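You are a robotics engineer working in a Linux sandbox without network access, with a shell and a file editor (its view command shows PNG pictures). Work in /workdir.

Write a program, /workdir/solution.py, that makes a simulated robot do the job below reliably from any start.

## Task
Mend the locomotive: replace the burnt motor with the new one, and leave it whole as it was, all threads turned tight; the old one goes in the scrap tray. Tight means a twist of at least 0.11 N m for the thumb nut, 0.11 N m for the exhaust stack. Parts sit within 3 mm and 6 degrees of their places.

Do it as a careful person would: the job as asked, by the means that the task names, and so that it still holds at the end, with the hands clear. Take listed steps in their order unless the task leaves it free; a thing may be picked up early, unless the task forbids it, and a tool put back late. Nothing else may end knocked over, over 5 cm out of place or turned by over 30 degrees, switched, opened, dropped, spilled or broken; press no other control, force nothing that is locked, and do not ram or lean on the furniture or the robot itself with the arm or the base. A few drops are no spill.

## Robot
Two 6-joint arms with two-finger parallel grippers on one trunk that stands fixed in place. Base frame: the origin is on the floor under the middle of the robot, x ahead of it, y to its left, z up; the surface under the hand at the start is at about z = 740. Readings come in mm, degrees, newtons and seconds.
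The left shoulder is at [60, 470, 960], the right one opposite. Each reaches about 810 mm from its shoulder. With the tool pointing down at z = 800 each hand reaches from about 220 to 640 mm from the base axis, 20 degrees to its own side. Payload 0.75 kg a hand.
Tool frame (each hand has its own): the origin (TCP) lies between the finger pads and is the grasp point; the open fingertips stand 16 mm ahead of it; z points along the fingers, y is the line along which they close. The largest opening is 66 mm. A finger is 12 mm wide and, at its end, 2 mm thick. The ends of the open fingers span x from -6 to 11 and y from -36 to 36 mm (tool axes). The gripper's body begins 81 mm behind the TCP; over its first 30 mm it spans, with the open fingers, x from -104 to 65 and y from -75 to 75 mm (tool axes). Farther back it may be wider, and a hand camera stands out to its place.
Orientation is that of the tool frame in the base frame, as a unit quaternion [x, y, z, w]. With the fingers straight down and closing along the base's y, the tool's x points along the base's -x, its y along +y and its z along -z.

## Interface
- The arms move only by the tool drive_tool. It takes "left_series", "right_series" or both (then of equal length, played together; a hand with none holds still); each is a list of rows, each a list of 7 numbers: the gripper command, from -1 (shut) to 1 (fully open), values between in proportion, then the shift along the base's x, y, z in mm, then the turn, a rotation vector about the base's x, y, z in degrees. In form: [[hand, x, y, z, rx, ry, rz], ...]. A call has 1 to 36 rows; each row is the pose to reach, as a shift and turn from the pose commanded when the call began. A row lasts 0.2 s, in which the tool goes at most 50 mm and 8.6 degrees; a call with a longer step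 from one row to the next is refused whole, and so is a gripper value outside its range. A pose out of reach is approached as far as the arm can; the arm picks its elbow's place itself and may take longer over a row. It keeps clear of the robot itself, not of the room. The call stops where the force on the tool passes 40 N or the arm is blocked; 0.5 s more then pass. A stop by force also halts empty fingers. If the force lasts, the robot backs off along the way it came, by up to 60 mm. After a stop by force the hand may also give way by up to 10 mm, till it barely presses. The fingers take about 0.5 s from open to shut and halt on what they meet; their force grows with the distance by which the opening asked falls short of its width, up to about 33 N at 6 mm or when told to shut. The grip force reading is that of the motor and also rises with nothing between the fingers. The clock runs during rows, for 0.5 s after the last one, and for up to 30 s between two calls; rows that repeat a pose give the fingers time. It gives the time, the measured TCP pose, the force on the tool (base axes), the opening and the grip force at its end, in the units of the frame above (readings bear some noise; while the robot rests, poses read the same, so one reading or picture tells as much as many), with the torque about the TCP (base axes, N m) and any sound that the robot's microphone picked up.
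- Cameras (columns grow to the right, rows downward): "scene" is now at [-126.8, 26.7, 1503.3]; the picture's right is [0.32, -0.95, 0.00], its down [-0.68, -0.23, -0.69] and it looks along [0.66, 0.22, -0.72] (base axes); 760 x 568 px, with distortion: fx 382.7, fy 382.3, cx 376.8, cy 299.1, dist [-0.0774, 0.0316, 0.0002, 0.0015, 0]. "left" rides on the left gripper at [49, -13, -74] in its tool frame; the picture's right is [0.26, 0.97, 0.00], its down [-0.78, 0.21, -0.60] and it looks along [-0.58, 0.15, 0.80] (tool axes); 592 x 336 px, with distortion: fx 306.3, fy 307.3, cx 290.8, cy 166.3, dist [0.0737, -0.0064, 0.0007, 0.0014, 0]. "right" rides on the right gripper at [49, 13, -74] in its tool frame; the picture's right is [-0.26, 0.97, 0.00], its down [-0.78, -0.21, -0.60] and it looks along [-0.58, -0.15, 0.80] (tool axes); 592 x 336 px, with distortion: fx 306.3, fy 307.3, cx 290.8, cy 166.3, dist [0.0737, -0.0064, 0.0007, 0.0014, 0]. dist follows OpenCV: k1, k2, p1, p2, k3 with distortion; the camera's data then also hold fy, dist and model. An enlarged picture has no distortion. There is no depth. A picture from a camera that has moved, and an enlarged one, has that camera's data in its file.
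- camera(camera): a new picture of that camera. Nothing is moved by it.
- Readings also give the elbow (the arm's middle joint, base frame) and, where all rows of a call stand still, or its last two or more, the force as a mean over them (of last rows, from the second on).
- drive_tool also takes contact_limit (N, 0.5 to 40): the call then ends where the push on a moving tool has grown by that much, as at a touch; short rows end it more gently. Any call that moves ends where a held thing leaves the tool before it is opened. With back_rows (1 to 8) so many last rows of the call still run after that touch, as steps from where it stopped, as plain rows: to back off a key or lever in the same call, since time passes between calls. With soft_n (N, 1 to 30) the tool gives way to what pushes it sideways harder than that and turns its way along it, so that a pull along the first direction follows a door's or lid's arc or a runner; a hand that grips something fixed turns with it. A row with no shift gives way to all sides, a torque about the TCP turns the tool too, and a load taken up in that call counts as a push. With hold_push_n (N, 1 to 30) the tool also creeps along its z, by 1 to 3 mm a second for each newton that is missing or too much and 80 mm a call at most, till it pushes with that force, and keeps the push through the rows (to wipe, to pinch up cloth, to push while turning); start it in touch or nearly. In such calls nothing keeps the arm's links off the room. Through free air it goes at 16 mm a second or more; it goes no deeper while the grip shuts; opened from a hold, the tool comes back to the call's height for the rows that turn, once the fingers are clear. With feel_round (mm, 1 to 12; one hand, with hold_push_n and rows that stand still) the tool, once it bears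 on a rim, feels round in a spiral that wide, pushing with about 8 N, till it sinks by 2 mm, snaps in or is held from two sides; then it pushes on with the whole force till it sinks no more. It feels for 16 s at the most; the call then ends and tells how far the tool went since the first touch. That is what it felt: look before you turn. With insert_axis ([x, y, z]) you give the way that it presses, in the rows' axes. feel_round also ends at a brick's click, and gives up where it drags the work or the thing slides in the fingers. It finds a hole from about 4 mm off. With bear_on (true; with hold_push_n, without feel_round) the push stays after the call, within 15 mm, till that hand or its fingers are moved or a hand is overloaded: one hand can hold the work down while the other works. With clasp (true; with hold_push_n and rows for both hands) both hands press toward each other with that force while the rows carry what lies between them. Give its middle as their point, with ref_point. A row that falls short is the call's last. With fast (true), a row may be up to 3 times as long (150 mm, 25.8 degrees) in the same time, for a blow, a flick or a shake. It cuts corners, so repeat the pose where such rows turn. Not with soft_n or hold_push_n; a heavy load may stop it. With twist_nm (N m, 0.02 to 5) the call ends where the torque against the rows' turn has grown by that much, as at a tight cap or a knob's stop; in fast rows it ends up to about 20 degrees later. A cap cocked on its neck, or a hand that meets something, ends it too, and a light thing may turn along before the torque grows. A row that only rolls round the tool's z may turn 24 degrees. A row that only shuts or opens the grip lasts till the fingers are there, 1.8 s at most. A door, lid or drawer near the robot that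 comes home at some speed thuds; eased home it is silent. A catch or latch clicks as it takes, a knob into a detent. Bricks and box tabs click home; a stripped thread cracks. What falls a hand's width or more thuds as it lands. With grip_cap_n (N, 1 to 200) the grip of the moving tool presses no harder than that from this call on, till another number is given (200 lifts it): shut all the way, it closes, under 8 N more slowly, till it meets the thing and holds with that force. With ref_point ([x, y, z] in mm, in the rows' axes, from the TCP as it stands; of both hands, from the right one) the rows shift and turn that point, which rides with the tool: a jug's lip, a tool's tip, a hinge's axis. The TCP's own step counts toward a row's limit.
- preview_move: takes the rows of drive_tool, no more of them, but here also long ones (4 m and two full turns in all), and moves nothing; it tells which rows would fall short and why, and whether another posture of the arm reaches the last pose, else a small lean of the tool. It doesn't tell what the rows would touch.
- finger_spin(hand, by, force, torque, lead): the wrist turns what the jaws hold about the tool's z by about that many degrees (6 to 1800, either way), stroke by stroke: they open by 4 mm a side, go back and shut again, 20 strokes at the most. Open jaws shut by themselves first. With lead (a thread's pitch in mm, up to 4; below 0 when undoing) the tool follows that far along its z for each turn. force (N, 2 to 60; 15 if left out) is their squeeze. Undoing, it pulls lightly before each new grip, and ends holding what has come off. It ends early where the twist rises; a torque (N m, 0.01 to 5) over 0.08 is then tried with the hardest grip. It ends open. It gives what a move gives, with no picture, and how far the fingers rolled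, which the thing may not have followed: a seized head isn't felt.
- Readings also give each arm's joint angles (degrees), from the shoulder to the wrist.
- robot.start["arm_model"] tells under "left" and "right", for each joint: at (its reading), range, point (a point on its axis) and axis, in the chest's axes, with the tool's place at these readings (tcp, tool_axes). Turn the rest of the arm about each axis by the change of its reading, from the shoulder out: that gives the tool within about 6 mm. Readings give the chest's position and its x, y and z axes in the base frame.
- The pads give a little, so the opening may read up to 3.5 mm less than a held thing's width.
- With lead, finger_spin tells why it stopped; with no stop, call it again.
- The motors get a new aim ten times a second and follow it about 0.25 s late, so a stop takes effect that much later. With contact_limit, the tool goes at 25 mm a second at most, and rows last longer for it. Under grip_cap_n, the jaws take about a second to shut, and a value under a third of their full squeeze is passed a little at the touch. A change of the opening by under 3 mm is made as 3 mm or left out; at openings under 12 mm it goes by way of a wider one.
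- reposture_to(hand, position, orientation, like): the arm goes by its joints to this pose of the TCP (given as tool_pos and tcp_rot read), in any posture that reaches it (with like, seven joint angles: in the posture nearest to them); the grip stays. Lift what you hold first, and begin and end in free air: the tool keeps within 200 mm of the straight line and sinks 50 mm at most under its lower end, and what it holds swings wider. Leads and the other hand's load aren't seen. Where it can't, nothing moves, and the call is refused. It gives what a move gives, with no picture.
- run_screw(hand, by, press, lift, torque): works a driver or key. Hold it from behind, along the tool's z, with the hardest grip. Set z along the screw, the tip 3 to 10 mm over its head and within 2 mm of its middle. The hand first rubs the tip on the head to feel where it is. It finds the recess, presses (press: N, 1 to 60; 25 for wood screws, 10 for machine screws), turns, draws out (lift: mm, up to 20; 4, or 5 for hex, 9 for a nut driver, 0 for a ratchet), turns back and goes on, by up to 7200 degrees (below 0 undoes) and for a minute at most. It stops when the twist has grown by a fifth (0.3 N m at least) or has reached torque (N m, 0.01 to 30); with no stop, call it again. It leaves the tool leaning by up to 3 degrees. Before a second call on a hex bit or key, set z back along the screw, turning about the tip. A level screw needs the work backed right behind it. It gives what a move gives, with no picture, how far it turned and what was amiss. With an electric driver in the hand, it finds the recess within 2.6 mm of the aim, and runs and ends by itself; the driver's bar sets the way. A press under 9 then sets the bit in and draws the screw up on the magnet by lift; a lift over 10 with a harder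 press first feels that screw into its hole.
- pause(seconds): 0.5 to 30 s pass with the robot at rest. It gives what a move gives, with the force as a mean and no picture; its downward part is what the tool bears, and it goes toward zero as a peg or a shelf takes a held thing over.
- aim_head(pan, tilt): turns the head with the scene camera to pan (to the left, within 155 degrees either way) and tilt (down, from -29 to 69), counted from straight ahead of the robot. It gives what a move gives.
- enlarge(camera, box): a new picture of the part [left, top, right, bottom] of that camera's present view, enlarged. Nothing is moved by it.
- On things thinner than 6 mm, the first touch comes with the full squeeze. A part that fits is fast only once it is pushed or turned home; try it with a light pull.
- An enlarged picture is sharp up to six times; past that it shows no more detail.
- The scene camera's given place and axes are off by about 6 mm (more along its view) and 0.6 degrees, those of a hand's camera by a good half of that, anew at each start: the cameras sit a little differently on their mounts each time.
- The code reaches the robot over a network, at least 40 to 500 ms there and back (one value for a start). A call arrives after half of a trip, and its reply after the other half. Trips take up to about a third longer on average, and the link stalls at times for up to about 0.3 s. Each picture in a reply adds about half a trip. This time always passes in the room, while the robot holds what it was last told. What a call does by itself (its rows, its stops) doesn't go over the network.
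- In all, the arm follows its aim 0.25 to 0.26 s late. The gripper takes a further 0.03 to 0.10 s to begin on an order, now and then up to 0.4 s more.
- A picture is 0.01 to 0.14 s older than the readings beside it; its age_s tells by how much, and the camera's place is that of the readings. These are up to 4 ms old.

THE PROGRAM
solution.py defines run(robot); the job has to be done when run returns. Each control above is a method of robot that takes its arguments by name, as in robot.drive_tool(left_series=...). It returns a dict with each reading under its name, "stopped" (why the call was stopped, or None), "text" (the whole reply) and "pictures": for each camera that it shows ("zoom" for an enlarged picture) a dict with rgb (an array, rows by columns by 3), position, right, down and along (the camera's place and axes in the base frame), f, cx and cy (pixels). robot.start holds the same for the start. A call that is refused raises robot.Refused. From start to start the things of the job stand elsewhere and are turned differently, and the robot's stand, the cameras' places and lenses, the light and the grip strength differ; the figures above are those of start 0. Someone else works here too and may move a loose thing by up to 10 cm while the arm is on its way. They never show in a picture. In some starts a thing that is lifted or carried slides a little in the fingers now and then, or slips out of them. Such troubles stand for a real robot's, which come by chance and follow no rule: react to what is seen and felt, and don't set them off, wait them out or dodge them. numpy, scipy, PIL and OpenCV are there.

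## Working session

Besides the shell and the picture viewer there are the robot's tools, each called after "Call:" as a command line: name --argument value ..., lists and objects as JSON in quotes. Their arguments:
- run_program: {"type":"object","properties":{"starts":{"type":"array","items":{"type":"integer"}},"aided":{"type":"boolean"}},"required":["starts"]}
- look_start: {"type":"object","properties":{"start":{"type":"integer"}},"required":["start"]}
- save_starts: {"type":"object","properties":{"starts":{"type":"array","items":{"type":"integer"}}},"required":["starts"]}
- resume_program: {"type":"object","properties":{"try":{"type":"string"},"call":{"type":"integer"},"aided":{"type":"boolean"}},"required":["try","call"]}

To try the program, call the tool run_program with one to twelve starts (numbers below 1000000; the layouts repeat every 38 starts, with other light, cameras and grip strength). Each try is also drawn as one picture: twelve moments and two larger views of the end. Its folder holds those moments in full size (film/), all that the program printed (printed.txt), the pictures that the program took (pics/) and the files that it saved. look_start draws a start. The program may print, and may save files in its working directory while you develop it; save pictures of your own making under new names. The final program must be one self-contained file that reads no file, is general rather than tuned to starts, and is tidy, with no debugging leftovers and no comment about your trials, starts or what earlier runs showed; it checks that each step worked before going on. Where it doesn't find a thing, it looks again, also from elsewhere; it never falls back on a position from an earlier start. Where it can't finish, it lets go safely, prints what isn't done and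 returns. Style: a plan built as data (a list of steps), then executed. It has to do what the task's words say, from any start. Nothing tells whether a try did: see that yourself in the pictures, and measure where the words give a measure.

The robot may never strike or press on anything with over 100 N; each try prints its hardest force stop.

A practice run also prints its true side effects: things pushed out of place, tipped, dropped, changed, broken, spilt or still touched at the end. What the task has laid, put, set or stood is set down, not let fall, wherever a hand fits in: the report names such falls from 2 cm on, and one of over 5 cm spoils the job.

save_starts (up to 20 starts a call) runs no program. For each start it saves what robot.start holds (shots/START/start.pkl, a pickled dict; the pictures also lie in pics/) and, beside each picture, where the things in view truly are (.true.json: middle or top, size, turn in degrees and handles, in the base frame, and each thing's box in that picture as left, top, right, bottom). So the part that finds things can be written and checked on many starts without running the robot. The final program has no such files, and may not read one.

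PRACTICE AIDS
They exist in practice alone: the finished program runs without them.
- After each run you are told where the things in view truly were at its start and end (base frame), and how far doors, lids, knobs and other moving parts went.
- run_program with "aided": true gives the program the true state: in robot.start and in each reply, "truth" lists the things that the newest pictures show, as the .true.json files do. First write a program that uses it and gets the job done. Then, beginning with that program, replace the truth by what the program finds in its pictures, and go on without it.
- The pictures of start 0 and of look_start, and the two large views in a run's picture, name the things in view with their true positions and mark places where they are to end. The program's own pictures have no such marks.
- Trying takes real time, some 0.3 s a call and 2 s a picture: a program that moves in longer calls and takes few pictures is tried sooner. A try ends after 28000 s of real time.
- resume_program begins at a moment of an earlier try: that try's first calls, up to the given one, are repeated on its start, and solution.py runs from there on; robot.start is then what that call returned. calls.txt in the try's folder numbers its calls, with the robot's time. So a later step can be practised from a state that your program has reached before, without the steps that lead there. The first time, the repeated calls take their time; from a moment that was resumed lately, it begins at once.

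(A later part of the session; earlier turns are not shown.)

```bash
cd /workdir; sed -n 1,300p dev/job.py
```

```text
from world import *
import copy
import itertools


# ---------------------------------------------------------------- ways to move

REACH, FULL_REACH = 585.0, 595.0        # from shoulder to wrist: with ease, and at most
PITCHES = [sign * pitch for pitch in (0, 6, 12, 18, 26, 34, 42, 48, 56, 66, 78, 90) for sign in (1, -1)][1:]
STROKE = 153.0              # the last joint turns a thread from this angle to its opposite
SKEW = 0.955                # the angle between the tool's z and the line from the wrist to the pads
RESISTING, TIGHT, ENOUGH = 0.1, 0.21, 0.15      # N m: a thread begins to bear; it is tight; it will do where the fingers slip
FREE_HEIGHT = 4.5           # how far over its place a part rests on its thread's start
ATTEMPTS = 5


def lattice(x, y, z, spacing):
    axes = [np.linspace(low, high, math.ceil((high - low) / spacing) + 1) for low, high in (x, y, z)]
    return np.stack(np.meshgrid(*axes), -1).reshape(-1, 3)


FINGER_POINTS = np.vstack([lattice((np.interp(z, (-70, 16), (-32, -0.5)), np.interp(z, (-70, -43, -30, 16), (27, 25, 19, 9.4))),
                                   (np.interp(z, (-30, 16), (4, 0)), np.interp(z, (-43, -30, 16), (46, 22, 2))), (z, z), 7)
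                           for z in (16, 10, 4, -2, -8, -14, -20, -26, -32, -38, -44, -56, -70)])
BODY_POINTS = np.vstack([lattice((-104, 65), (-75, 75), (z, z), 14) for z in (-81, -111)] + [lattice((30, 74), (-38, 38), (-74, -56), 18)])


def gripper_points(*gaps):
    return np.vstack([(FINGER_POINTS + (0, gap / 2, 0)) * (1, s, 1) for s in (-1, 1) for gap in gaps] + [BODY_POINTS])


def box_distance(points, bounds):
    return np.linalg.norm(np.maximum(np.maximum(bounds[0] - points, points - bounds[1]), 0), axis=-1)


def rolled(grasp, angle):
    """A grasp turned about the line from the wrist to the pads."""
    return grasp @ twist(np.r_[0, 0, 0, rot((0, SKEW, 0)) @ (0, 0, angle)], PAD)


class Planner:
    """Chooses hands, grasps, resting places and ways."""

    def __init__(self, world):
        self.world = world
        self.care = 1.0         # scales the room that the gripper has to have

    def clearance(self, points, without=None):
        """How far each point is from the nearest thing."""
        distances = [box_distance(points, bounds) for bounds in FIXED_BOXES] + [box_distance(apply(self.world.hands[0].frame, points), TRUNK)]
        distances += [box_distance(apply(inv(T), points), PARTS[name].bounds) for name, T in self.world.at.items() if name != without]
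        return np.min(distances, axis=0)

    def allows(self, hand, tool, name, room):
        """Whether the hand can open, close and lift the part at this pose; the room it needs grows from the fingertips back."""
        part = PARTS[name]
        if abs(tool[2, 1]) > 0.25 or max(hand.stretch(tool), hand.stretch(raised(tool, part.lift))) > REACH:
            return False
        points = gripper_points(part.opening, part.width - 2)
        if (self.clearance(apply(tool, points), name) < 0.01 + self.care * room * (16 - points[:, 2])).any():
            return False
        try:
            return abs(hand.joints_for(tool)[5]) < 165 and hand.joints_for(raised(tool, part.lift + 40)) is not None
        except Trouble:
            return False

    def poses_allowed(self, hand, name, grasp, places, parking=False):
        """Those poses of a part, at the first place that has any, in which the hand can hold it; the easiest first.

        For parking there has to be room to spare; otherwise the hand's camera has to look down on the work.
        """
        for room, place in itertools.product((0.14, 0.08) if parking else (0.05,), places):
            poses = [T for T in turned(place, PARTS[name])
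                     if (parking or (T @ grasp @ hand.mount)[2, 2] < -0.32) and self.allows(hand, T @ grasp, name, room)]
            if poses:
                return sorted(poses, key=lambda T: abs(hand.joints_for(T @ grasp)[5]))
        return []

    def transfer(self, name, source, places):
        """The hand, the most upright grasp (a tool pose in the part's frame) and the part's two poses for a move, or None."""
        part = PARTS[name]
        tilts = [math.degrees(math.acos(min(1, T[2, 2]))) for T in (source, places[0])]
        for pitch in sorted(PITCHES, key=lambda pitch: max(abs(abs(pitch) - tilt) for tilt in tilts)):
            for hand in sorted(self.world.hands, key=lambda hand: np.linalg.norm(hand.shoulder - source[:3, 3])):
                for spin in part.spins:
                    grasp = pose((0, 0, part.hold), downward(spin) @ rot((0, pitch, 0))) @ pose(-PAD)
                    starts = self.poses_allowed(hand, name, grasp, [source])
                    ends = starts and self.poses_allowed(hand, name, grasp, places, places[0][2, 3] < OVER_BOARD)
                    if ends:
                        return hand, grasp, starts[0], ends[0]
        return None

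    def onto_stud(self, name, source):
        """The same for the move of a threaded part to its place, gripped for the first stroke."""
        hand, grasp = self.screwing(name)
        starts = self.poses_allowed(hand, name, rolled(grasp, -STROKE), [source])
        return (hand, rolled(grasp, -STROKE), starts[0], pose(PARTS[name].place)) if starts else None

    def stopover(self, name, plan_from):
        """A move to a spot on the board from which a plan can be made; else one that turns the part where it is for such a move."""
        source, spots = self.world.at[name], self.spots(name, 40)
        stands = [T for T in resting_poses(PARTS[name]) if T[2, 2] > 0.9][::3 if PARTS[name].likeness != ROUND else 1]
        good = list(itertools.islice((spot @ T for spot in spots for T in stands if plan_from(spot @ T)), 8))
        move = good and self.transfer(name, source, good)
        for T in (spot @ T for spot in spots[:8] for T in resting_poses(PARTS[name]) if T[2, 2] < 0.9):
            if move or not good:
                break
            move = self.transfer(name, T, good) and self.transfer(name, source, [T])
        if not move:
            raise Trouble(f"no hand can move the {name}")
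        return move

    def spots(self, name, spacing=15):
        """Places on the board for a part: the roomy ones first, and of those the near ones."""
        bounds = PARTS[name].bounds
        spots = lattice(np.add(BOARD_X, (12, -12)) - bounds[:, 0], np.add(BOARD_Y, (12, -12)) - bounds[:, 1], (BOARD_TOP, BOARD_TOP), spacing)
        others = [(FIXED_BOXES[1], 40), (FIXED_BOXES[2], 60 + 0.6 * bounds[1, 2])]
        for other, T in self.world.at.items():
            if other != name and other not in self.world.fitted:
                corners = apply(T, PARTS[other].shape.corners)
                tallest = max(bounds[1, 2], corners[:, 2].max() - BOARD_TOP)
                others.append((np.array([corners.min(0), corners.max(0)]), (60 if other in ("tray", "new motor") else 30) + 0.6 * tallest))
        room = np.min([box_distance(spots[:, :2], (area - bounds[::-1])[:, :2]) / wanted for area, wanted in others], axis=0)
        from_trunk = apply(self.world.hands[0].frame, spots)[:, 0] + bounds[0, 0] - TRUNK[1, 0]
        cost = np.linalg.norm(spots - PARTS[name].place, axis=1) + 0.5 * np.maximum(spots[:, 0], -60)
        cost += 600 * np.maximum(1 - room, 0) + 25 * np.maximum(45 - from_trunk, 0)
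        poses = [pose(spots[k]) for k in np.argsort(cost) if room[k] > 0.25 and from_trunk[k] > 20]
        if not poses:
            raise Trouble(f"there is no room for the {name}")
        return poses

    def spot_for(self, hand, name, grasp):
        """The part's pose at the best spot at which this grasp can stand it, or else lay it."""
        lying = [spot @ T for spot in self.spots(name, 40) for T in resting_poses(PARTS[name]) if T[2, 2] < 0.9]
        poses = self.poses_allowed(hand, name, grasp, self.spots(name) + lying, True)
        if not poses:
            raise Trouble(f"there is no room for the {name}")
        return poses[0]

    def screwing(self, name):
        """The hand for a threaded part, and its grasp in the middle of a stroke: upright, or leant as far as reach asks."""
        part = PARTS[name]
        hand = min(self.world.hands, key=lambda hand: np.linalg.norm(hand.shoulder - part.place))
        away = part.place - hand.shoulder
        for lean in np.arange(0, 15, 0.5):
            turn = downward(math.degrees(math.atan2(away[1], away[0]))) @ rot((0, -lean - SKEW, 0))
            grasp = pose((0, 0, part.hold + 0.12 * lean), turn) @ pose(-PAD)
            if hand.stretch(raised(pose(part.place) @ grasp, part.entry + 2)) < FULL_REACH:
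                return hand, grasp
        raise Trouble(f"no hand reaches the {name}")

    def way(self, hand, T):
        """The corners of the lowest way to T that goes up, across and down, clear of everything."""
        points = gripper_points(hand.gap)
        if self.world.held:
            _, name, grip = self.world.held
            points = np.vstack([points, apply(grip, lattice(*PARTS[name].bounds.T, 12))])
        start = hand.pose
        for level in np.arange(min(max(start[2, 3], T[2, 3]), 930), 1150, 15):
            up, over = (raised(end, max(0, level - end[2, 3])) for end in (start, T))
            path = hand.line(hand.joints_for(up), over, 18)
            if all(self.clearance(apply(hand.pose_at(q), points)).min() > 12 for q in path):
                return [corner for corner, end in ((up, start), (over, T)) if corner[2, 3] > end[2, 3] + 2] + [T]
        raise Trouble("there is no clear way")

    def viewpoint(self, hand, T, target):
        """The pose at or beside T from which the camera tells best where the target on the locomotive is."""
        view, rated = copy.copy(hand.last_view), []
        for shift in lattice((-65, 65), (-65, 65), (0, 0), 65):
            tool = pose(shift) @ T
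            things = self.world.things(hand, tool)
            view.pose = tool @ hand.mount
            points, normal, _, _ = outline(view, list(things.values()), [k for k, name in enumerate(things) if name in self.world.loco], 10)
            J = jacobian(view, points, normal, target) if len(points) else np.zeros((0, 6))
            doubt = math.sqrt(np.trace(np.linalg.inv(J.T @ J / 9 + np.eye(6) / 9)[:3, :3]))
            rated.append((doubt + 0.003 * np.linalg.norm(shift) + 0.2 * max(0, hand.stretch(tool) - FULL_REACH), tool))
        return min(rated, key=lambda r: r[0])[1]


# ---------------------------------------------------------------- the work

class Mender:
    """The steps of the job. Each of them can be taken up again from wherever it broke off."""

    def __init__(self, robot):
        self.hands = [Hand(robot, name) for name in ("left", "right")]
        self.world = World(robot, self.hands)
        self.planner = Planner(self.world)
        self.undone = {name: 0.0 for name, part in PARTS.items() if part.thread}      # degrees from tight

    def travel(self, hand, T):
        for corner in self.planner.way(hand, T):
            hand.move(corner)

    def rest_pose(self, hand):
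        return inv(hand.frame) @ pose((330, 500 * hand.side, 1060), downward())

    def busy_hands(self):
        return [hand for hand in self.hands if np.linalg.norm(offset(hand.pose, self.rest_pose(hand))[:3]) > 40]

    def rest(self):
        for hand in self.busy_hands():
            self.travel(hand, self.rest_pose(hand))
            hand.restate()

    # ---- taking and leaving

    def take(self, hand, name, T, grasp):
        """Close the fingers on a part that is at T."""
        part, world = PARTS[name], self.world
        over = apply(T, part.shape.corners)[:, 2].max() - apply(T, (0, 0, part.hold))[2] + 26
        if abs(hand.gap - part.opening) > 3:
            hand.set_gap(part.opening)
        self.travel(hand, raised(T @ grasp, over))
        for _ in range(3):
            if name in world.fitted:
                world.take_bearings(hand)
            else:
                T = world.sight_loose(hand, hand.view(), name, T)
            miss = offset(hand.pose, raised(T @ grasp, over))
            if np.linalg.norm(miss[:2]) < 4 and np.linalg.norm(miss[3:]) < 1.2:
                break
            hand.move(raised(T @ grasp, over))
        world.at[name] = T
        goal = apply(T @ grasp, PAD)
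        hand.ease(goal + (0, 0, over - 8), PAD, 1.0, 0.1)
        hand.plumb(goal, PAD, 7)
        hand.ease(goal, PAD, 1.0, 0.5)
        hand.set_gap(0)
        if not -4 < hand.gap - part.width < 1.5:
            raise Trouble(f"the fingers did not close on the {name}")

    def pick_up(self, hand, name):
        """Lift a gripped part straight up, till it is clear."""
        world, start = self.world, hand.pose
        height = PARTS[name].lift if world.on_chassis(name) else 25
        world.held = hand, name, inv(start) @ world.forget(name)
        world.fitted.discard(name)
        hand.plumb(apply(start, PAD) + (0, 0, 16), PAD, 6)
        hand.move(raised(start, height), 12)

    def release(self, T):
        """Let go of the held part, which rests at T, and rise clear of it."""
        hand, name, _ = self.world.held
        self.world.held, self.world.at[name] = None, T
        self.withdraw(hand, name)

    def withdraw(self, hand, name):
        hand.restate()
        hand.set_gap(PARTS[name].opening)
        top = apply(self.world.at[name], PARTS[name].shape.corners)[:, 2].max()
        hand.move(raised(hand.pose, top - apply(hand.pose, PAD)[2] + 26), 10)

    def fetch(self, name, plan_from):
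        """Pick up a part as planned from where it is, if need be by way of a stopover; returns its planned end pose."""
        for _ in range(3):
            plan = plan_from(self.world.at[name])
            hand, grasp, start, end = plan or self.planner.stopover(name, plan_from)
            self.take(hand, name, start, grasp)
            self.pick_up(hand, name)
            if plan:
                return end
            self.set_down(end)
            self.rest()
            self.world.survey()
        raise Trouble(f"the {name} does not lie right for any hand")

    def set_down(self, T, onto=None):
        """Stand the held part at T, on the board or on a loose thing."""
        world = self.world
        hand, name, grip = world.held
        self.travel(hand, raised(T @ inv(grip), 30))
        view = hand.view()
        world.sight_held(view)
        if onto:
            world.sight_loose(hand, view, onto, world.at[onto])
        grip = world.held[2]
        hand.move(raised(T @ inv(grip), 7), 8)
        hand.press(3)
        if (hand.pose @ grip)[2, 3] > T[2, 3] + 6:
            raise Trouble(f"the {name} does not come down")
        self.release(T)

    def hover(self, T, height, within):
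        """Hold the part at this height over its place, where its pose is T."""
        for _ in range(3):
            hand, _, grip = self.world.held
            hand.move(raised(T @ inv(grip), height), 12)
            self.world.sight_over_place()
            miss = offset(hand.pose @ self.world.held[2], T)
            if np.linalg.norm(miss[:2]) < within and np.linalg.norm(miss[3:5]) < 1.8 and abs(miss[5]) < 0.3 * within:
                return

    def seat(self, T):
        """Bring the held part down onto its place, where its pose is T."""
        world = self.world
        hand, name, grip = world.held
        part = PARTS[name]
        key = apply(T, part.key)
        home = key + (0, 0, FREE_HEIGHT if part.thread else 0)
```

```bash
cd /workdir; sed -n 300,560p dev/job.py
```

```text
        home = key + (0, 0, FREE_HEIGHT if part.thread else 0)
        beside = pose(part.berth) @ T
        self.travel(hand, self.planner.viewpoint(hand, raised(beside @ inv(grip), part.lift), key))
        world.sight_held(world.take_bearings(hand))
        self.hover(beside, part.lift, 4)
        for _ in range(6):
            self.hover(beside, part.entry + 10, 2.5)
            point = apply(world.held[2], part.key)
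            hand.ease(key + (0, 0, part.entry + 5), point, 0.35, 0.1)
            hand.plumb(home + (0, 0, 1), point, 3.5)
            hand.press(4)
            miss = apply(hand.pose, point) - home
            if miss[2] < 2.8 and np.linalg.norm(miss[:2]) < 4:
                return
            hand.restate()
            hand.plumb(key + (*miss[:2], part.entry + 8), point)
        raise Trouble(f"the {name} does not go home")

    # ---- threads

    def stroke(self, hand, name, angle, **options):
        """Turn the gripped part about its thread, as far as the last joint allows; positive angles tighten."""
        start = hand.rolled
        end = np.clip(start + angle, -STROKE - 5, STROKE + 5)
        try:
            hand.roll(np.add(PARTS[name].place, (0, 0, PARTS[name].hold)), end - start, 17, **options)
        finally:
            self.undone[name] = max(0, self.undone[name] + start - hand.rolled)

    def grip_thread(self, hand, name, grasp, angle):
        """Take a threaded part on its stud, rolled by this angle from the middle of the stroke."""
        part = PARTS[name]
        self.take(hand, name, raised(pose(part.place), 3.0 * min(1, self.undone[name] / part.thread)), rolled(grasp, angle))

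    def regrip(self, hand, name, grasp, angle):
        """Let go, roll back over the part and take it anew."""
        self.withdraw(hand, name)
        hand.roll(apply(hand.pose, PAD), angle - hand.rolled, 24)
        self.grip_thread(hand, name, grasp, angle)

    def unscrew(self, hand, name, grasp):
        """Turn a threaded part till it is free of its stud; the last stroke begins where the thread still holds."""
        part = PARTS[name]
        self.grip_thread(hand, name, grasp, STROKE)
        for _ in range(16):
            remaining = part.thread - self.undone[name]
            self.stroke(hand, name, -min(2 * STROKE, remaining if remaining > 40 else math.inf))
            if self.undone[name] > part.thread + 1.6 * STROKE and self.comes_off(hand, name):
                return
            self.regrip(hand, name, grasp, STROKE)
        raise Trouble(f"the {name} does not come off")

    def comes_off(self, hand, name):
        """Lift a little: whether the gripped part leaves the chassis behind. If not, it is set back."""
        start, grip = apply(hand.pose, PAD), inv(hand.pose) @ raised(pose(PARTS[name].place), FREE_HEIGHT)
        hand.plumb(start + (0, 0, 6), PAD, 3)
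        try:
            if self.world.height_over_place(hand, name, grip) > FREE_HEIGHT + 2.5:
                self.world.at[name] = hand.pose @ grip
                return True
        except Trouble as trouble:
            print(f"Unsure whether the {name} is free: {trouble}.")
        hand.plumb(start, PAD, 3.5)
        return False

    def tighten(self, hand, name, grasp):
        """Turn a threaded part on; whether it came tight."""
        running = [0.12]
        for _ in range(13):
            self.stroke(hand, name, 2 * STROKE, twist_nm=RESISTING)
            resists = hand.stopped or hand.torque > np.median(running) + RESISTING
            if not resists:
                running.append(hand.torque)
            self.regrip(hand, name, grasp, -STROKE)
            if resists:
                if self.nip_up(hand, name, np.median(running)):
                    return True
                self.regrip(hand, name, grasp, -STROKE)
        return False

    def nip_up(self, hand, name, running):
        """Turn on in small steps; whether the twist, less that of free running, grew to that of a tight thread."""
        peak = 0.0
        for step in range(16):
            self.stroke(hand, name, 4 if step < 3 else 8)
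            torque = hand.torque - running
            peak = max(peak, torque)
            if peak > TIGHT or (peak > ENOUGH and torque < peak - 0.08):
                return True
            if step > 5 and peak < 0.5 * RESISTING:
                break
        return peak > ENOUGH

    # ---- the steps

    def get_ready(self, _):
        for hand in self.busy_hands():
            hand.move(self.rest_pose(hand))
            hand.restate()
        self.world.find_loco()
        self.world.survey()
        for hand in self.hands:
            hand.set_gap(OPEN_GAP)
            self.travel(hand, pose((-150, 210 * hand.side, 900), downward()))
            self.world.calibrate(hand)
            for x, y, z, yaw in ((-130, 110, 960, -30), (-90, 40, 950, 0)):
                hand.move(pose((x, y * hand.side, z), downward(yaw * hand.side)))
                self.world.take_bearings(hand)
            self.rest()

    def set_aside(self, name):
        if not self.world.on_chassis(name):
            return
        spots = self.planner.spots(name)
        if name in self.undone and name in self.world.fitted:
            hand, grasp = self.planner.screwing(name)
            end = self.planner.spot_for(hand, name, rolled(grasp, -STROKE))
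            self.unscrew(hand, name, grasp)
            self.pick_up(hand, name)
        else:
            end = self.fetch(name, lambda source: self.planner.transfer(name, source, spots))
        self.set_down(end)

    def scrap(self, name):
        if "tray" not in self.world.at:
            self.look_for("tray")
        places = [self.world.at["tray"] @ pose((0, 0, TRAY_FLOOR))]
        if name not in self.world.scrapped:
            self.set_down(self.fetch(name, lambda source: self.planner.transfer(name, source, places)), "tray")
            self.rest()
        if not self.world.check_scrapped(name):
            raise Trouble(f"the {name} is not seen in the tray")

    def put_on(self, name):
        if name not in self.world.fitted:
            end = self.fetch(name, lambda source: self.planner.transfer(name, source, [pose(PARTS[name].place)]))
            self.seat(end)
            self.release(end)
            self.rest()
        if not self.world.check_fitted(name):
            raise Trouble(f"the {name} is not seen in its place")

    def screw_on(self, name):
        part, world = PARTS[name], self.world
        hand, grasp = self.planner.screwing(name)
        if name in world.fitted:
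            self.grip_thread(hand, name, grasp, -STROKE)
        else:
            self.seat(self.fetch(name, lambda source: self.planner.onto_stud(name, source)))
            world.held, world.at[name], self.undone[name] = None, pose(part.place), part.thread
            world.fitted.add(name)
        tight = self.tighten(hand, name, grasp)
        self.withdraw(hand, name)
        world.at[name] = pose(part.place)
        self.rest()
        if not tight or (self.undone[name] > 0.15 * part.thread and not world.check_fitted(name)):
            self.set_aside(name)
            raise Trouble(f"the {name} does not screw home")

    # ---- when things go wrong

    def look_for(self, name):
        """Search with the hands' cameras for a part that the scene camera does not show."""
        for hand in self.hands:
            for x, y, yaw in ((-60, 330, -90), (-150, 240, 0), (-150, 60, 0), (-60, 120, 90)):
                self.travel(hand, pose((x, y * hand.side, 990), downward(yaw * hand.side)))
                hand.set_gap(OPEN_GAP)
                if self.world.search([hand.view()], name):
                    return self.rest()
            self.rest()
        raise Trouble(f"the {name} is not to be found")

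    def free_hands(self, name):
        """Stand a held part on the board, open the fingers and bring the hands to rest."""
        world = self.world
        if world.held and world.held[0].holds:
            hand, _, grip = world.held
            hand.move(raised(hand.pose, PARTS[name].lift), 8)
            if "tray" not in world.at:
                world.survey()
            self.set_down(self.planner.spot_for(hand, name, inv(grip)))
        world.held = None
        for hand in self.busy_hands():
            hand.set_gap(PARTS[name].opening if name in PARTS else OPEN_GAP)
            hand.move(raised(hand.pose, 50), 12)
        self.rest()

    def recover(self, name):
        """Free the hands, and see anew where the part and all else is."""
        world = self.world
        self.free_hands(name)
        if name not in PARTS:
            return
        world.fitted.discard(name)
        world.survey()
        if name not in world.at and not (name == "burnt motor" and world.check_scrapped(name)):
            self.look_for(name)
        if name in self.undone and world.off_place(name) < 7:
            world.at[name] = pose(PARTS[name].place)
            world.fitted.add(name)
        elif name not in world.scrapped and world.off_place(name) < 4:
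            world.check_fitted(name)

    def perform(self, action, name):
        """Do a step; after a trouble, sort things out and try again."""
        for attempt in range(ATTEMPTS):
            self.planner.care = 0.6 ** attempt
            try:
                if attempt:
                    self.recover(name)
                if name in PARTS and name not in {*self.world.at, *self.world.scrapped}:
                    self.look_for(name)
                action(self, name)
                self.rest()
                return self.world.survey()
            except Exception as trouble:        # a refusal of the robot, or a fit that breaks down, is met in the same way
                print(f"Trouble with the {name}: {trouble}.")
        raise Trouble(f"giving up on the {name}")

    def let_go(self, name):
        """Leave things safe: put down what is held, if need be where it is, and take the hands away."""
        for _ in range(2):
            try:
                return self.free_hands(name)
            except Exception as trouble:
                print(f"Trouble in letting go: {trouble}.")
                if self.world.held:
                    hand, self.world.held = self.world.held[0], None
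                    hand.lower_till_touch()


PLAN = [
    (Mender.get_ready, "locomotive"),
    (Mender.set_aside, "cab"),
    (Mender.set_aside, "stack"),
    (Mender.set_aside, "bonnet"),
    (Mender.set_aside, "rear nut"),
    (Mender.set_aside, "front nut"),
    (Mender.set_aside, "ballast"),
    (Mender.scrap, "burnt motor"),
    (Mender.put_on, "new motor"),
    (Mender.put_on, "ballast"),
    (Mender.screw_on, "front nut"),
    (Mender.screw_on, "rear nut"),
    (Mender.put_on, "bonnet"),
    (Mender.screw_on, "stack"),
    (Mender.put_on, "cab"),
]


def run(robot):
    mender = Mender(robot)
    for index, (action, name) in enumerate(PLAN):
        try:
            mender.perform(action, name)
        except Trouble:
            mender.let_go(name)
            print("Not done:", "; ".join(f"{action.__name__.replace('_', ' ')}: {name}" for action, name in PLAN[index:]))
            return
    print("The motor is replaced and the locomotive is whole again.")
```

```bash
cd /workdir; cat dev/arm.py
```

```text
from vis import *


# ---------------------------------------------------------------- arms

JOINTS = [0, 1, 3, 4, 5, 6]
CREEP = np.array([0.04, 0.04, 0.12, 0.4, 0.45, 0.04])      # share of its play that a joint makes up in one call
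ERROR_SPREAD = np.array([0.7, 0.7, 0.7, 2.0, 1.6, 3.5, 8.0, 8.0, 4.0])
OPEN_GAP = 66.0
MISHAPS = ("force on the tool", "left the tool", "blocked")
PAD = np.array([3.5, 0.0, 10.0])                            # the point of the tool between the middles of the pads


class Trouble(Exception):
    """A step did not go as it should."""


def downward(yaw=0.0, lean=(0, 0, 0)):
    """The tool pointing down, turned by yaw about the vertical and then leant by a rotation vector."""
    return rot(lean) @ rot((0, 0, yaw)) @ np.diag([-1.0, 1.0, -1.0])


def raised(T, height):
    return pose((0, 0, height)) @ T


class Chain:
    """The joints of one arm, from the robot's own model."""

    def __init__(self, start, name):
        model = start["arm_model"][name]
        chest = pose(start["chest position"], np.array(start["chest axes"]).T)
        self.zero = np.array(model["at"])[JOINTS]
        self.limits = np.array(model["range"])[JOINTS].T
        self.points = apply(chest, np.array(model["point"])[JOINTS])
        axes = np.array(model["axis"])[JOINTS] @ chest[:3, :3].T
        self.axes = axes / np.linalg.norm(axes, axis=1, keepdims=True)
        self.tool = chest @ pose(model["tcp"], Rotation.from_matrix(np.array(model["tool_axes"]).T).as_matrix())
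        self.wrist = apply(inv(self.tool), self.points[4])
        self.length = np.linalg.norm(self.points[2] - self.points[1]) + np.linalg.norm(self.points[4] - self.points[2])

    def forward(self, q):
        """The tool's pose, and its shift and turn for one degree of each joint."""
        T, axes, points = np.eye(4), [], []
        for axis, point, angle in zip(self.axes, self.points, q - self.zero):
            axes.append(T[:3, :3] @ axis)
            points.append(apply(T, point))
            T = T @ twist(np.r_[0, 0, 0, axis * angle], point)
        T = T @ self.tool
        axes = np.array(axes)
        return T, np.vstack([np.radians(np.cross(axes, T[:3, 3] - points)).T, axes.T])

    def stretch(self, T):
        """How far the wrist is from the shoulder with the tool at T."""
        return np.linalg.norm(apply(T, self.wrist) - self.points[1])

    def within_reach(self, T):
        """T, drawn toward the shoulder as far as the arm's length asks."""
        arm = apply(T, self.wrist) - self.points[1]
        return pose(arm * min(0, (self.length - 1.5) / np.linalg.norm(arm) - 1)) @ T

    def inverse(self, T, q):
        """The joint angles near q for this pose."""
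        if self.stretch(T) < self.length - 0.2:
            for _ in range(40):
                now, J = self.forward(q)
                step = np.linalg.solve(J.T @ J + 1e-3 * np.eye(6), J.T @ offset(now, T))
                q = q + step * min(1, 12 / (np.abs(step).max() + 1e-9))
                q[2] = max(q[2], 14.0)
                if np.abs(step).max() < 2e-3:
                    return q
        raise Trouble("a pose is out of reach")


class Hand:
    """One arm. Its poses are true poses in the work frame; what its camera sees of the work keeps them true."""

    def __init__(self, robot, name):
        self.robot, self.name = robot, name
        self.side = 1 if name == "left" else -1
        self.chain = Chain(robot.start, name)
        self.frame = np.eye(4)              # the work frame in the base frame
        axes = np.array([[0.2555, 0.9668, 0.0005], [-0.7757, 0.205, -0.5968], [-0.577, 0.1524, 0.8024]])
        axes *= np.outer((self.side, 1, 1), (1, self.side, 1))
        self.stated_mount = self.mount = pose((49, -13 * self.side, -74.2), Rotation.from_matrix(axes.T).as_matrix())
        self.error = np.zeros(9)            # joint offsets, then a shift
        self.doubt = np.diag(ERROR_SPREAD ** 2)
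        self.slack = np.zeros(6)            # where each command lies within its joint's play
        self.grip = 1.0
        self.stopped = self.last_view = None
        self.q = np.array(robot.start[name + "_joint angles"])[JOINTS]
        self.aim = self.read(robot.start)   # the commanded orientation

    def read(self, reply):
        """Take in the readings; returns the tool's orientation as read."""
        reading = pose(reply[self.name + "_tool_pos"], Rotation.from_quat(reply[self.name + "_tcp_rot"]).as_matrix())
        q = np.array(reply[self.name + "_joint angles"])[JOINTS]
        T, J = self.chain.forward(q)
        weighted = J.T * [4, 4, 4, 1, 1, 1]
        q = q + np.linalg.solve(weighted @ J + np.eye(6), weighted @ offset(T, reading))
        travel = min(np.linalg.norm((q - self.q)[:5]) + 0.2 * abs(q[5] - self.q[5]), 40)
        self.doubt = self.doubt + np.diag(np.r_[[0.001] * 6, [0.03] * 3] * travel)
        self.q = self.last_read = q
        self.gap = reply[self.name + "_finger_gap"]
        self.torque = -reading[:3, 2] @ reply[self.name + "_moment"]          # against a roll that tightens
        return reading[:3, :3]

    def view(self):
        """A picture of the hand's camera."""
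        view = self.last_view = View(self.robot.camera(camera=self.name)["pictures"][self.name])
        self.q = self.chain.inverse(view.pose @ inv(self.stated_mount), self.q)
        view.pose = self.pose @ self.mount
        return view

    def pose_at(self, q):
        return inv(self.frame) @ pose(self.error[6:]) @ self.chain.forward(q + self.error[:6])[0]

    @property
    def pose(self):
        return self.pose_at(self.q)

    @property
    def holds(self):
        return self.grip == -1 and self.gap > 8

    @property
    def rolled(self):
        """How far the last joint has turned the tool about its z."""
        return -self.side * self.q[5]

    @property
    def shoulder(self):
        return apply(inv(self.frame), self.chain.points[1] + self.error[6:])

    def stretch(self, T):
        return np.linalg.norm(apply(T, self.chain.wrist) - self.shoulder)

    def joints_for(self, T):
        """The joint readings for a pose, drawn in to the arm's reach."""
        T = self.chain.within_reach(pose(-self.error[6:]) @ self.frame @ T)
        q = self.chain.inverse(T, self.q + self.error[:6])
        if math.cos(math.radians(q[3])) < 0:        # the wrist has come out turned over
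            q = self.chain.inverse(T, q * (1, 1, 1, 1, -1, 1) + (0, 0, 0, 180, 0, 180))
        q = (q - self.error[:6] + 180) % 360 - 180
        if (q < self.chain.limits[0] + 2).any() or (q > self.chain.limits[1] - 2).any():
            raise Trouble("a pose is past a joint's limit")
        return q

    def sensitivity(self):
        """How the tool's shift and turn depend on the errors."""
        return np.kron(np.eye(2), self.frame[:3, :3].T) @ np.c_[self.chain.forward(self.q + self.error[:6])[1], np.eye(6)[:, :3]]

    def pose_doubt(self):
        """The covariance of the tool's shift and turn."""
        H = self.sensitivity()
        return H @ self.doubt @ H.T

    def learn(self, T, info):
        """Take in that the tool is seen at T; info weighs the shift and turn about the TCP."""
        noise = np.linalg.inv(info + 1e-4 * np.eye(6)) + np.diag([0.1] * 3 + [0.05] * 3) ** 2
        H = self.sensitivity()
        gain = self.doubt @ H.T @ np.linalg.inv(H @ self.doubt @ H.T + noise)
        goal = twist(H @ gain @ offset(self.pose, T), self.pose[:3, 3]) @ self.pose
        for aim in (T, goal):
            self.error += gain @ offset(self.pose, aim)
        self.doubt = self.doubt - gain @ H @ self.doubt

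    def friction(self, q):
        """For each joint: its command less its reading without friction, and how far friction holds it back (degrees)."""
        reach = 0.306 * math.sin(math.radians(q[1] + 11.2)) + 0.3 * math.sin(math.radians(q[1] + q[2]))
        return np.array([0, -0.15 - 2.05 * reach, -0.55, 0, 0, 0]), np.array([0.29, 0.2 + 1.2 * reach, 0.52, 0.18, 0.22, 0.32])

    def command(self):
        """The joint angles that are commanded now, and the part of them that the model of friction does not explain."""
        q = self.q + self.friction(self.q)[0] + self.slack
        T, J = self.chain.forward(q)
        rest = np.r_[0, 0, 0, np.linalg.solve(J[3:, 3:], rotvec(self.aim @ T[:3, :3].T))]
        return q + rest, rest

    def restate(self):
        """Command the present pose outright: the arm stops pushing, and its command is known exactly."""
        T = self.chain.forward(self.q + self.friction(self.q)[0])[0]
        try:
            self.read(self.robot.reposture_to(hand=self.name, position=T[:3, 3].tolist(), like=np.insert(self.q, 2, 0).tolist(),
                                              orientation=Rotation.from_matrix(T[:3, :3]).as_quat().tolist()))
            self.aim, self.slack = T[:3, :3], np.zeros(6)
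        except self.robot.Refused as refusal:
            print(f"The {self.name} arm keeps its command: {refusal}")

    def drive(self, rows, slack, **options):
        """Run the rows, and note where the commands now lie in their play; slack is where they would if no joint had moved."""
        before = self.last_read
        reply = self.robot.drive_tool(**{self.name + "_series": [[self.grip, *map(float, row)] for row in rows]}, **options)
        orientation = self.read(reply)
        self.aim = rot(rows[-1][3:]) @ self.aim
        went = self.q - before
        sag, play = self.friction(self.q)
        edge = play * (1 - CREEP)
        sliding = (np.abs(went) > CREEP * play + 0.1) & (went * (slack - went) > -0.1 * np.abs(went))
        self.slack = np.where(sliding, np.sign(went) * edge, np.clip(slack - went, -edge, edge))
        why = reply["stopped"] or ""
        if "now the measured" in why:
            self.aim, self.slack = orientation, np.clip(-sag, -edge, edge)
            self.restate()
        if any(mishap in why for mishap in MISHAPS):
            raise Trouble(why)
        if self.grip == -1 and not self.holds:
            raise Trouble("the fingers hold nothing")
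        return reply

    def follow(self, path, **options):
        """Drive along joint readings; returns how many of them one call took. A joint that is to move gets its play on top."""
        at, slack, run, rows, count = self.q, self.slack, np.zeros(6), [], 0
        command, rest = self.command()
        origin = last = self.chain.forward(command)[0]
        for q in path:
            sag, play = self.friction(q)
            lead = np.where(np.abs(q - at) > 0.1, np.sign(q - at) * play * (1 - CREEP), np.clip(slack + q - at, -play, play))
            T = self.chain.forward(q + sag + lead + rest)[0]
            step = offset(last, T)
            parts = math.ceil(max(np.linalg.norm(step[:3]) / 49, np.linalg.norm(step[3:]) / (25.6 if options.get("fast") else 8.55), 1e-9))
            if len(rows) + parts > 36:
                break
            rows += [offset(origin, twist(step * (k + 1) / parts, last[:3, 3]) @ last) for k in range(parts)]
            run = np.where(run * (q - at) > 0, run, 0) + q - at         # how far each joint has gone since it turned round
            at, slack, last, count = q, lead, T, count + 1
        self.stopped = self.drive(rows, at - self.q + slack, **options)["stopped"]
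        if not self.stopped:
            short = at - self.q
            self.slack = np.where((run - short) * np.sign(run) > 0.3, slack, 0.5 * (slack + np.clip(slack + short, -play, play)))
        return count

    def line(self, q, T, step=35.0, turn=7.0):
        """Joint readings along the straight way from q to T; the last joint turns the way round that its range allows."""
        goal = self.joints_for(T)
        start, end = (self.chain.forward(np.r_[joints[:5], 0])[0] for joints in (q, goal))
        way, first, roll = offset(start, end), q[5], goal[5] - q[5]
        swing = np.linalg.norm(way[3:] + (0, 0, self.side * roll))
        count = math.ceil(max(np.linalg.norm(way[:3]) / step, swing / turn, abs(roll) / 12, 1e-9))
        q, path = np.r_[q[:5], 0], []
        for share in np.arange(1, count + 1) / count:
            q = self.chain.inverse(self.chain.within_reach(twist(way * share, start[:3, 3]) @ start), q)
            path.append(np.r_[q[:5], q[5] + first + share * roll])
        return path

    def move(self, T, step=35.0):
        """Go straight to T, by at most `step` in each row."""
        path = self.line(self.q, T, step)
        while path:
            path = path[self.follow(path):]

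    def steer(self, goal, point, depth=0.4):
        """One short shift that takes a point of the tool to the goal in spite of friction; depth weighs a miss in height.

        The arm takes turns only in coarse steps, so fine work is done with shifts alone.
        """
        T, J = self.chain.forward(self.q)
        lever = J[:3] + np.radians(np.cross(J[3:].T, T[:3, :3] @ point)).T
        changes = np.linalg.inv(J)[:, :3]
        way = self.frame[:3, :3] @ (goal - apply(self.pose, point))
        play = self.friction(self.q)[1]
        grid = np.stack(np.meshgrid(*[np.linspace(-1, 1, 11)] * 3), -1).reshape(-1, 3) * (0.5, 1, 1) @ (changes @ np.linalg.inv(changes[:3])).T
        best, bend = changes @ way, 0
        for span in (1.8, 1.0, 0.3, 0.08, 0.02):
            slack = self.slack + best + grid * span
            went = slack - (1 - CREEP) * np.clip(slack, -play, play)
            miss = went @ lever.T + bend - way
            miss[:, 2] *= depth + 0.03 * np.abs(miss[:, 2])
            taken_up = slack - went - self.slack
            k = np.argmin((miss ** 2).sum(1) + (taken_up[:, :3] ** 2) @ (0.15, 0.15, 0.3))
            best = best + grid[k] * span
            bend = apply(self.chain.forward(self.q + went[k])[0], point) - apply(T, point) - lever @ went[k]
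        command = self.command()[0]
        shift = offset(self.chain.forward(command)[0], self.chain.forward(command + best)[0]) * (1, 1, 1, 0, 0, 0)
        count = min(36, math.ceil(np.linalg.norm(shift) / 4 + 1e-9))
        self.drive([shift * (k + 1) / count for k in range(count)], self.slack + best)

    def ease(self, goal, point, within=0.4, depth=0.25, tries=6):
        """Steer till a point of the tool is that near the goal."""
        for tried in range(tries):
            miss = apply(self.pose, point) - goal
            if np.linalg.norm(miss * (1, 1, depth)) < within:
                return
            if np.linalg.norm(miss * (1, 1, 0.3)) > (6 if tried else 12):
                raise Trouble("the hand is held off its aim")
            self.steer(goal, point, depth)

    def plumb(self, goal, point, step=5.0):
        """Take a point of the tool straight up or down to the goal, or till it is held up."""
        height = apply(self.pose, point)[2] - goal[2]
        for rest in np.linspace(height, 0, math.ceil(abs(height) / step) + 1)[1:]:
            self.steer(goal + (0, 0, rest), point, 0.6)
            if apply(self.pose, point)[2] > goal[2] + rest + 4:
                return

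    def press(self, force):
        """Sink till the tool bears down with this force."""
        return self.drive([np.zeros(6)] * 6, self.slack, hold_push_n=force, insert_axis=[0, 0, -1])

    def lower_till_touch(self):
        rows = [[self.grip, 0, 0, -5.0 * k, 0, 0, 0] for k in range(1, 37)]
        self.read(self.robot.drive_tool(**{self.name + "_series": rows}, contact_limit=10))

    def roll(self, centre, angle, step, **options):
        """Turn the tool about the line from the wrist to the centre, which leaves the big joints at rest."""
        T = self.pose
        axis = centre - apply(T, self.chain.wrist)
        turns = np.linspace(0, angle, math.ceil(abs(angle) / step) + 1)[1:, None] * axis / np.linalg.norm(axis)
        path = [np.r_[self.q[:3], self.joints_for(twist(np.r_[0, 0, 0, turn], centre) @ T)[3:]] for turn in turns]
        self.follow(path, fast=True, **options)

    def set_gap(self, gap):
        self.grip = float(np.clip(2 * gap / OPEN_GAP - 1, -1, 1))
        self.drive([np.zeros(6)], self.slack)
```

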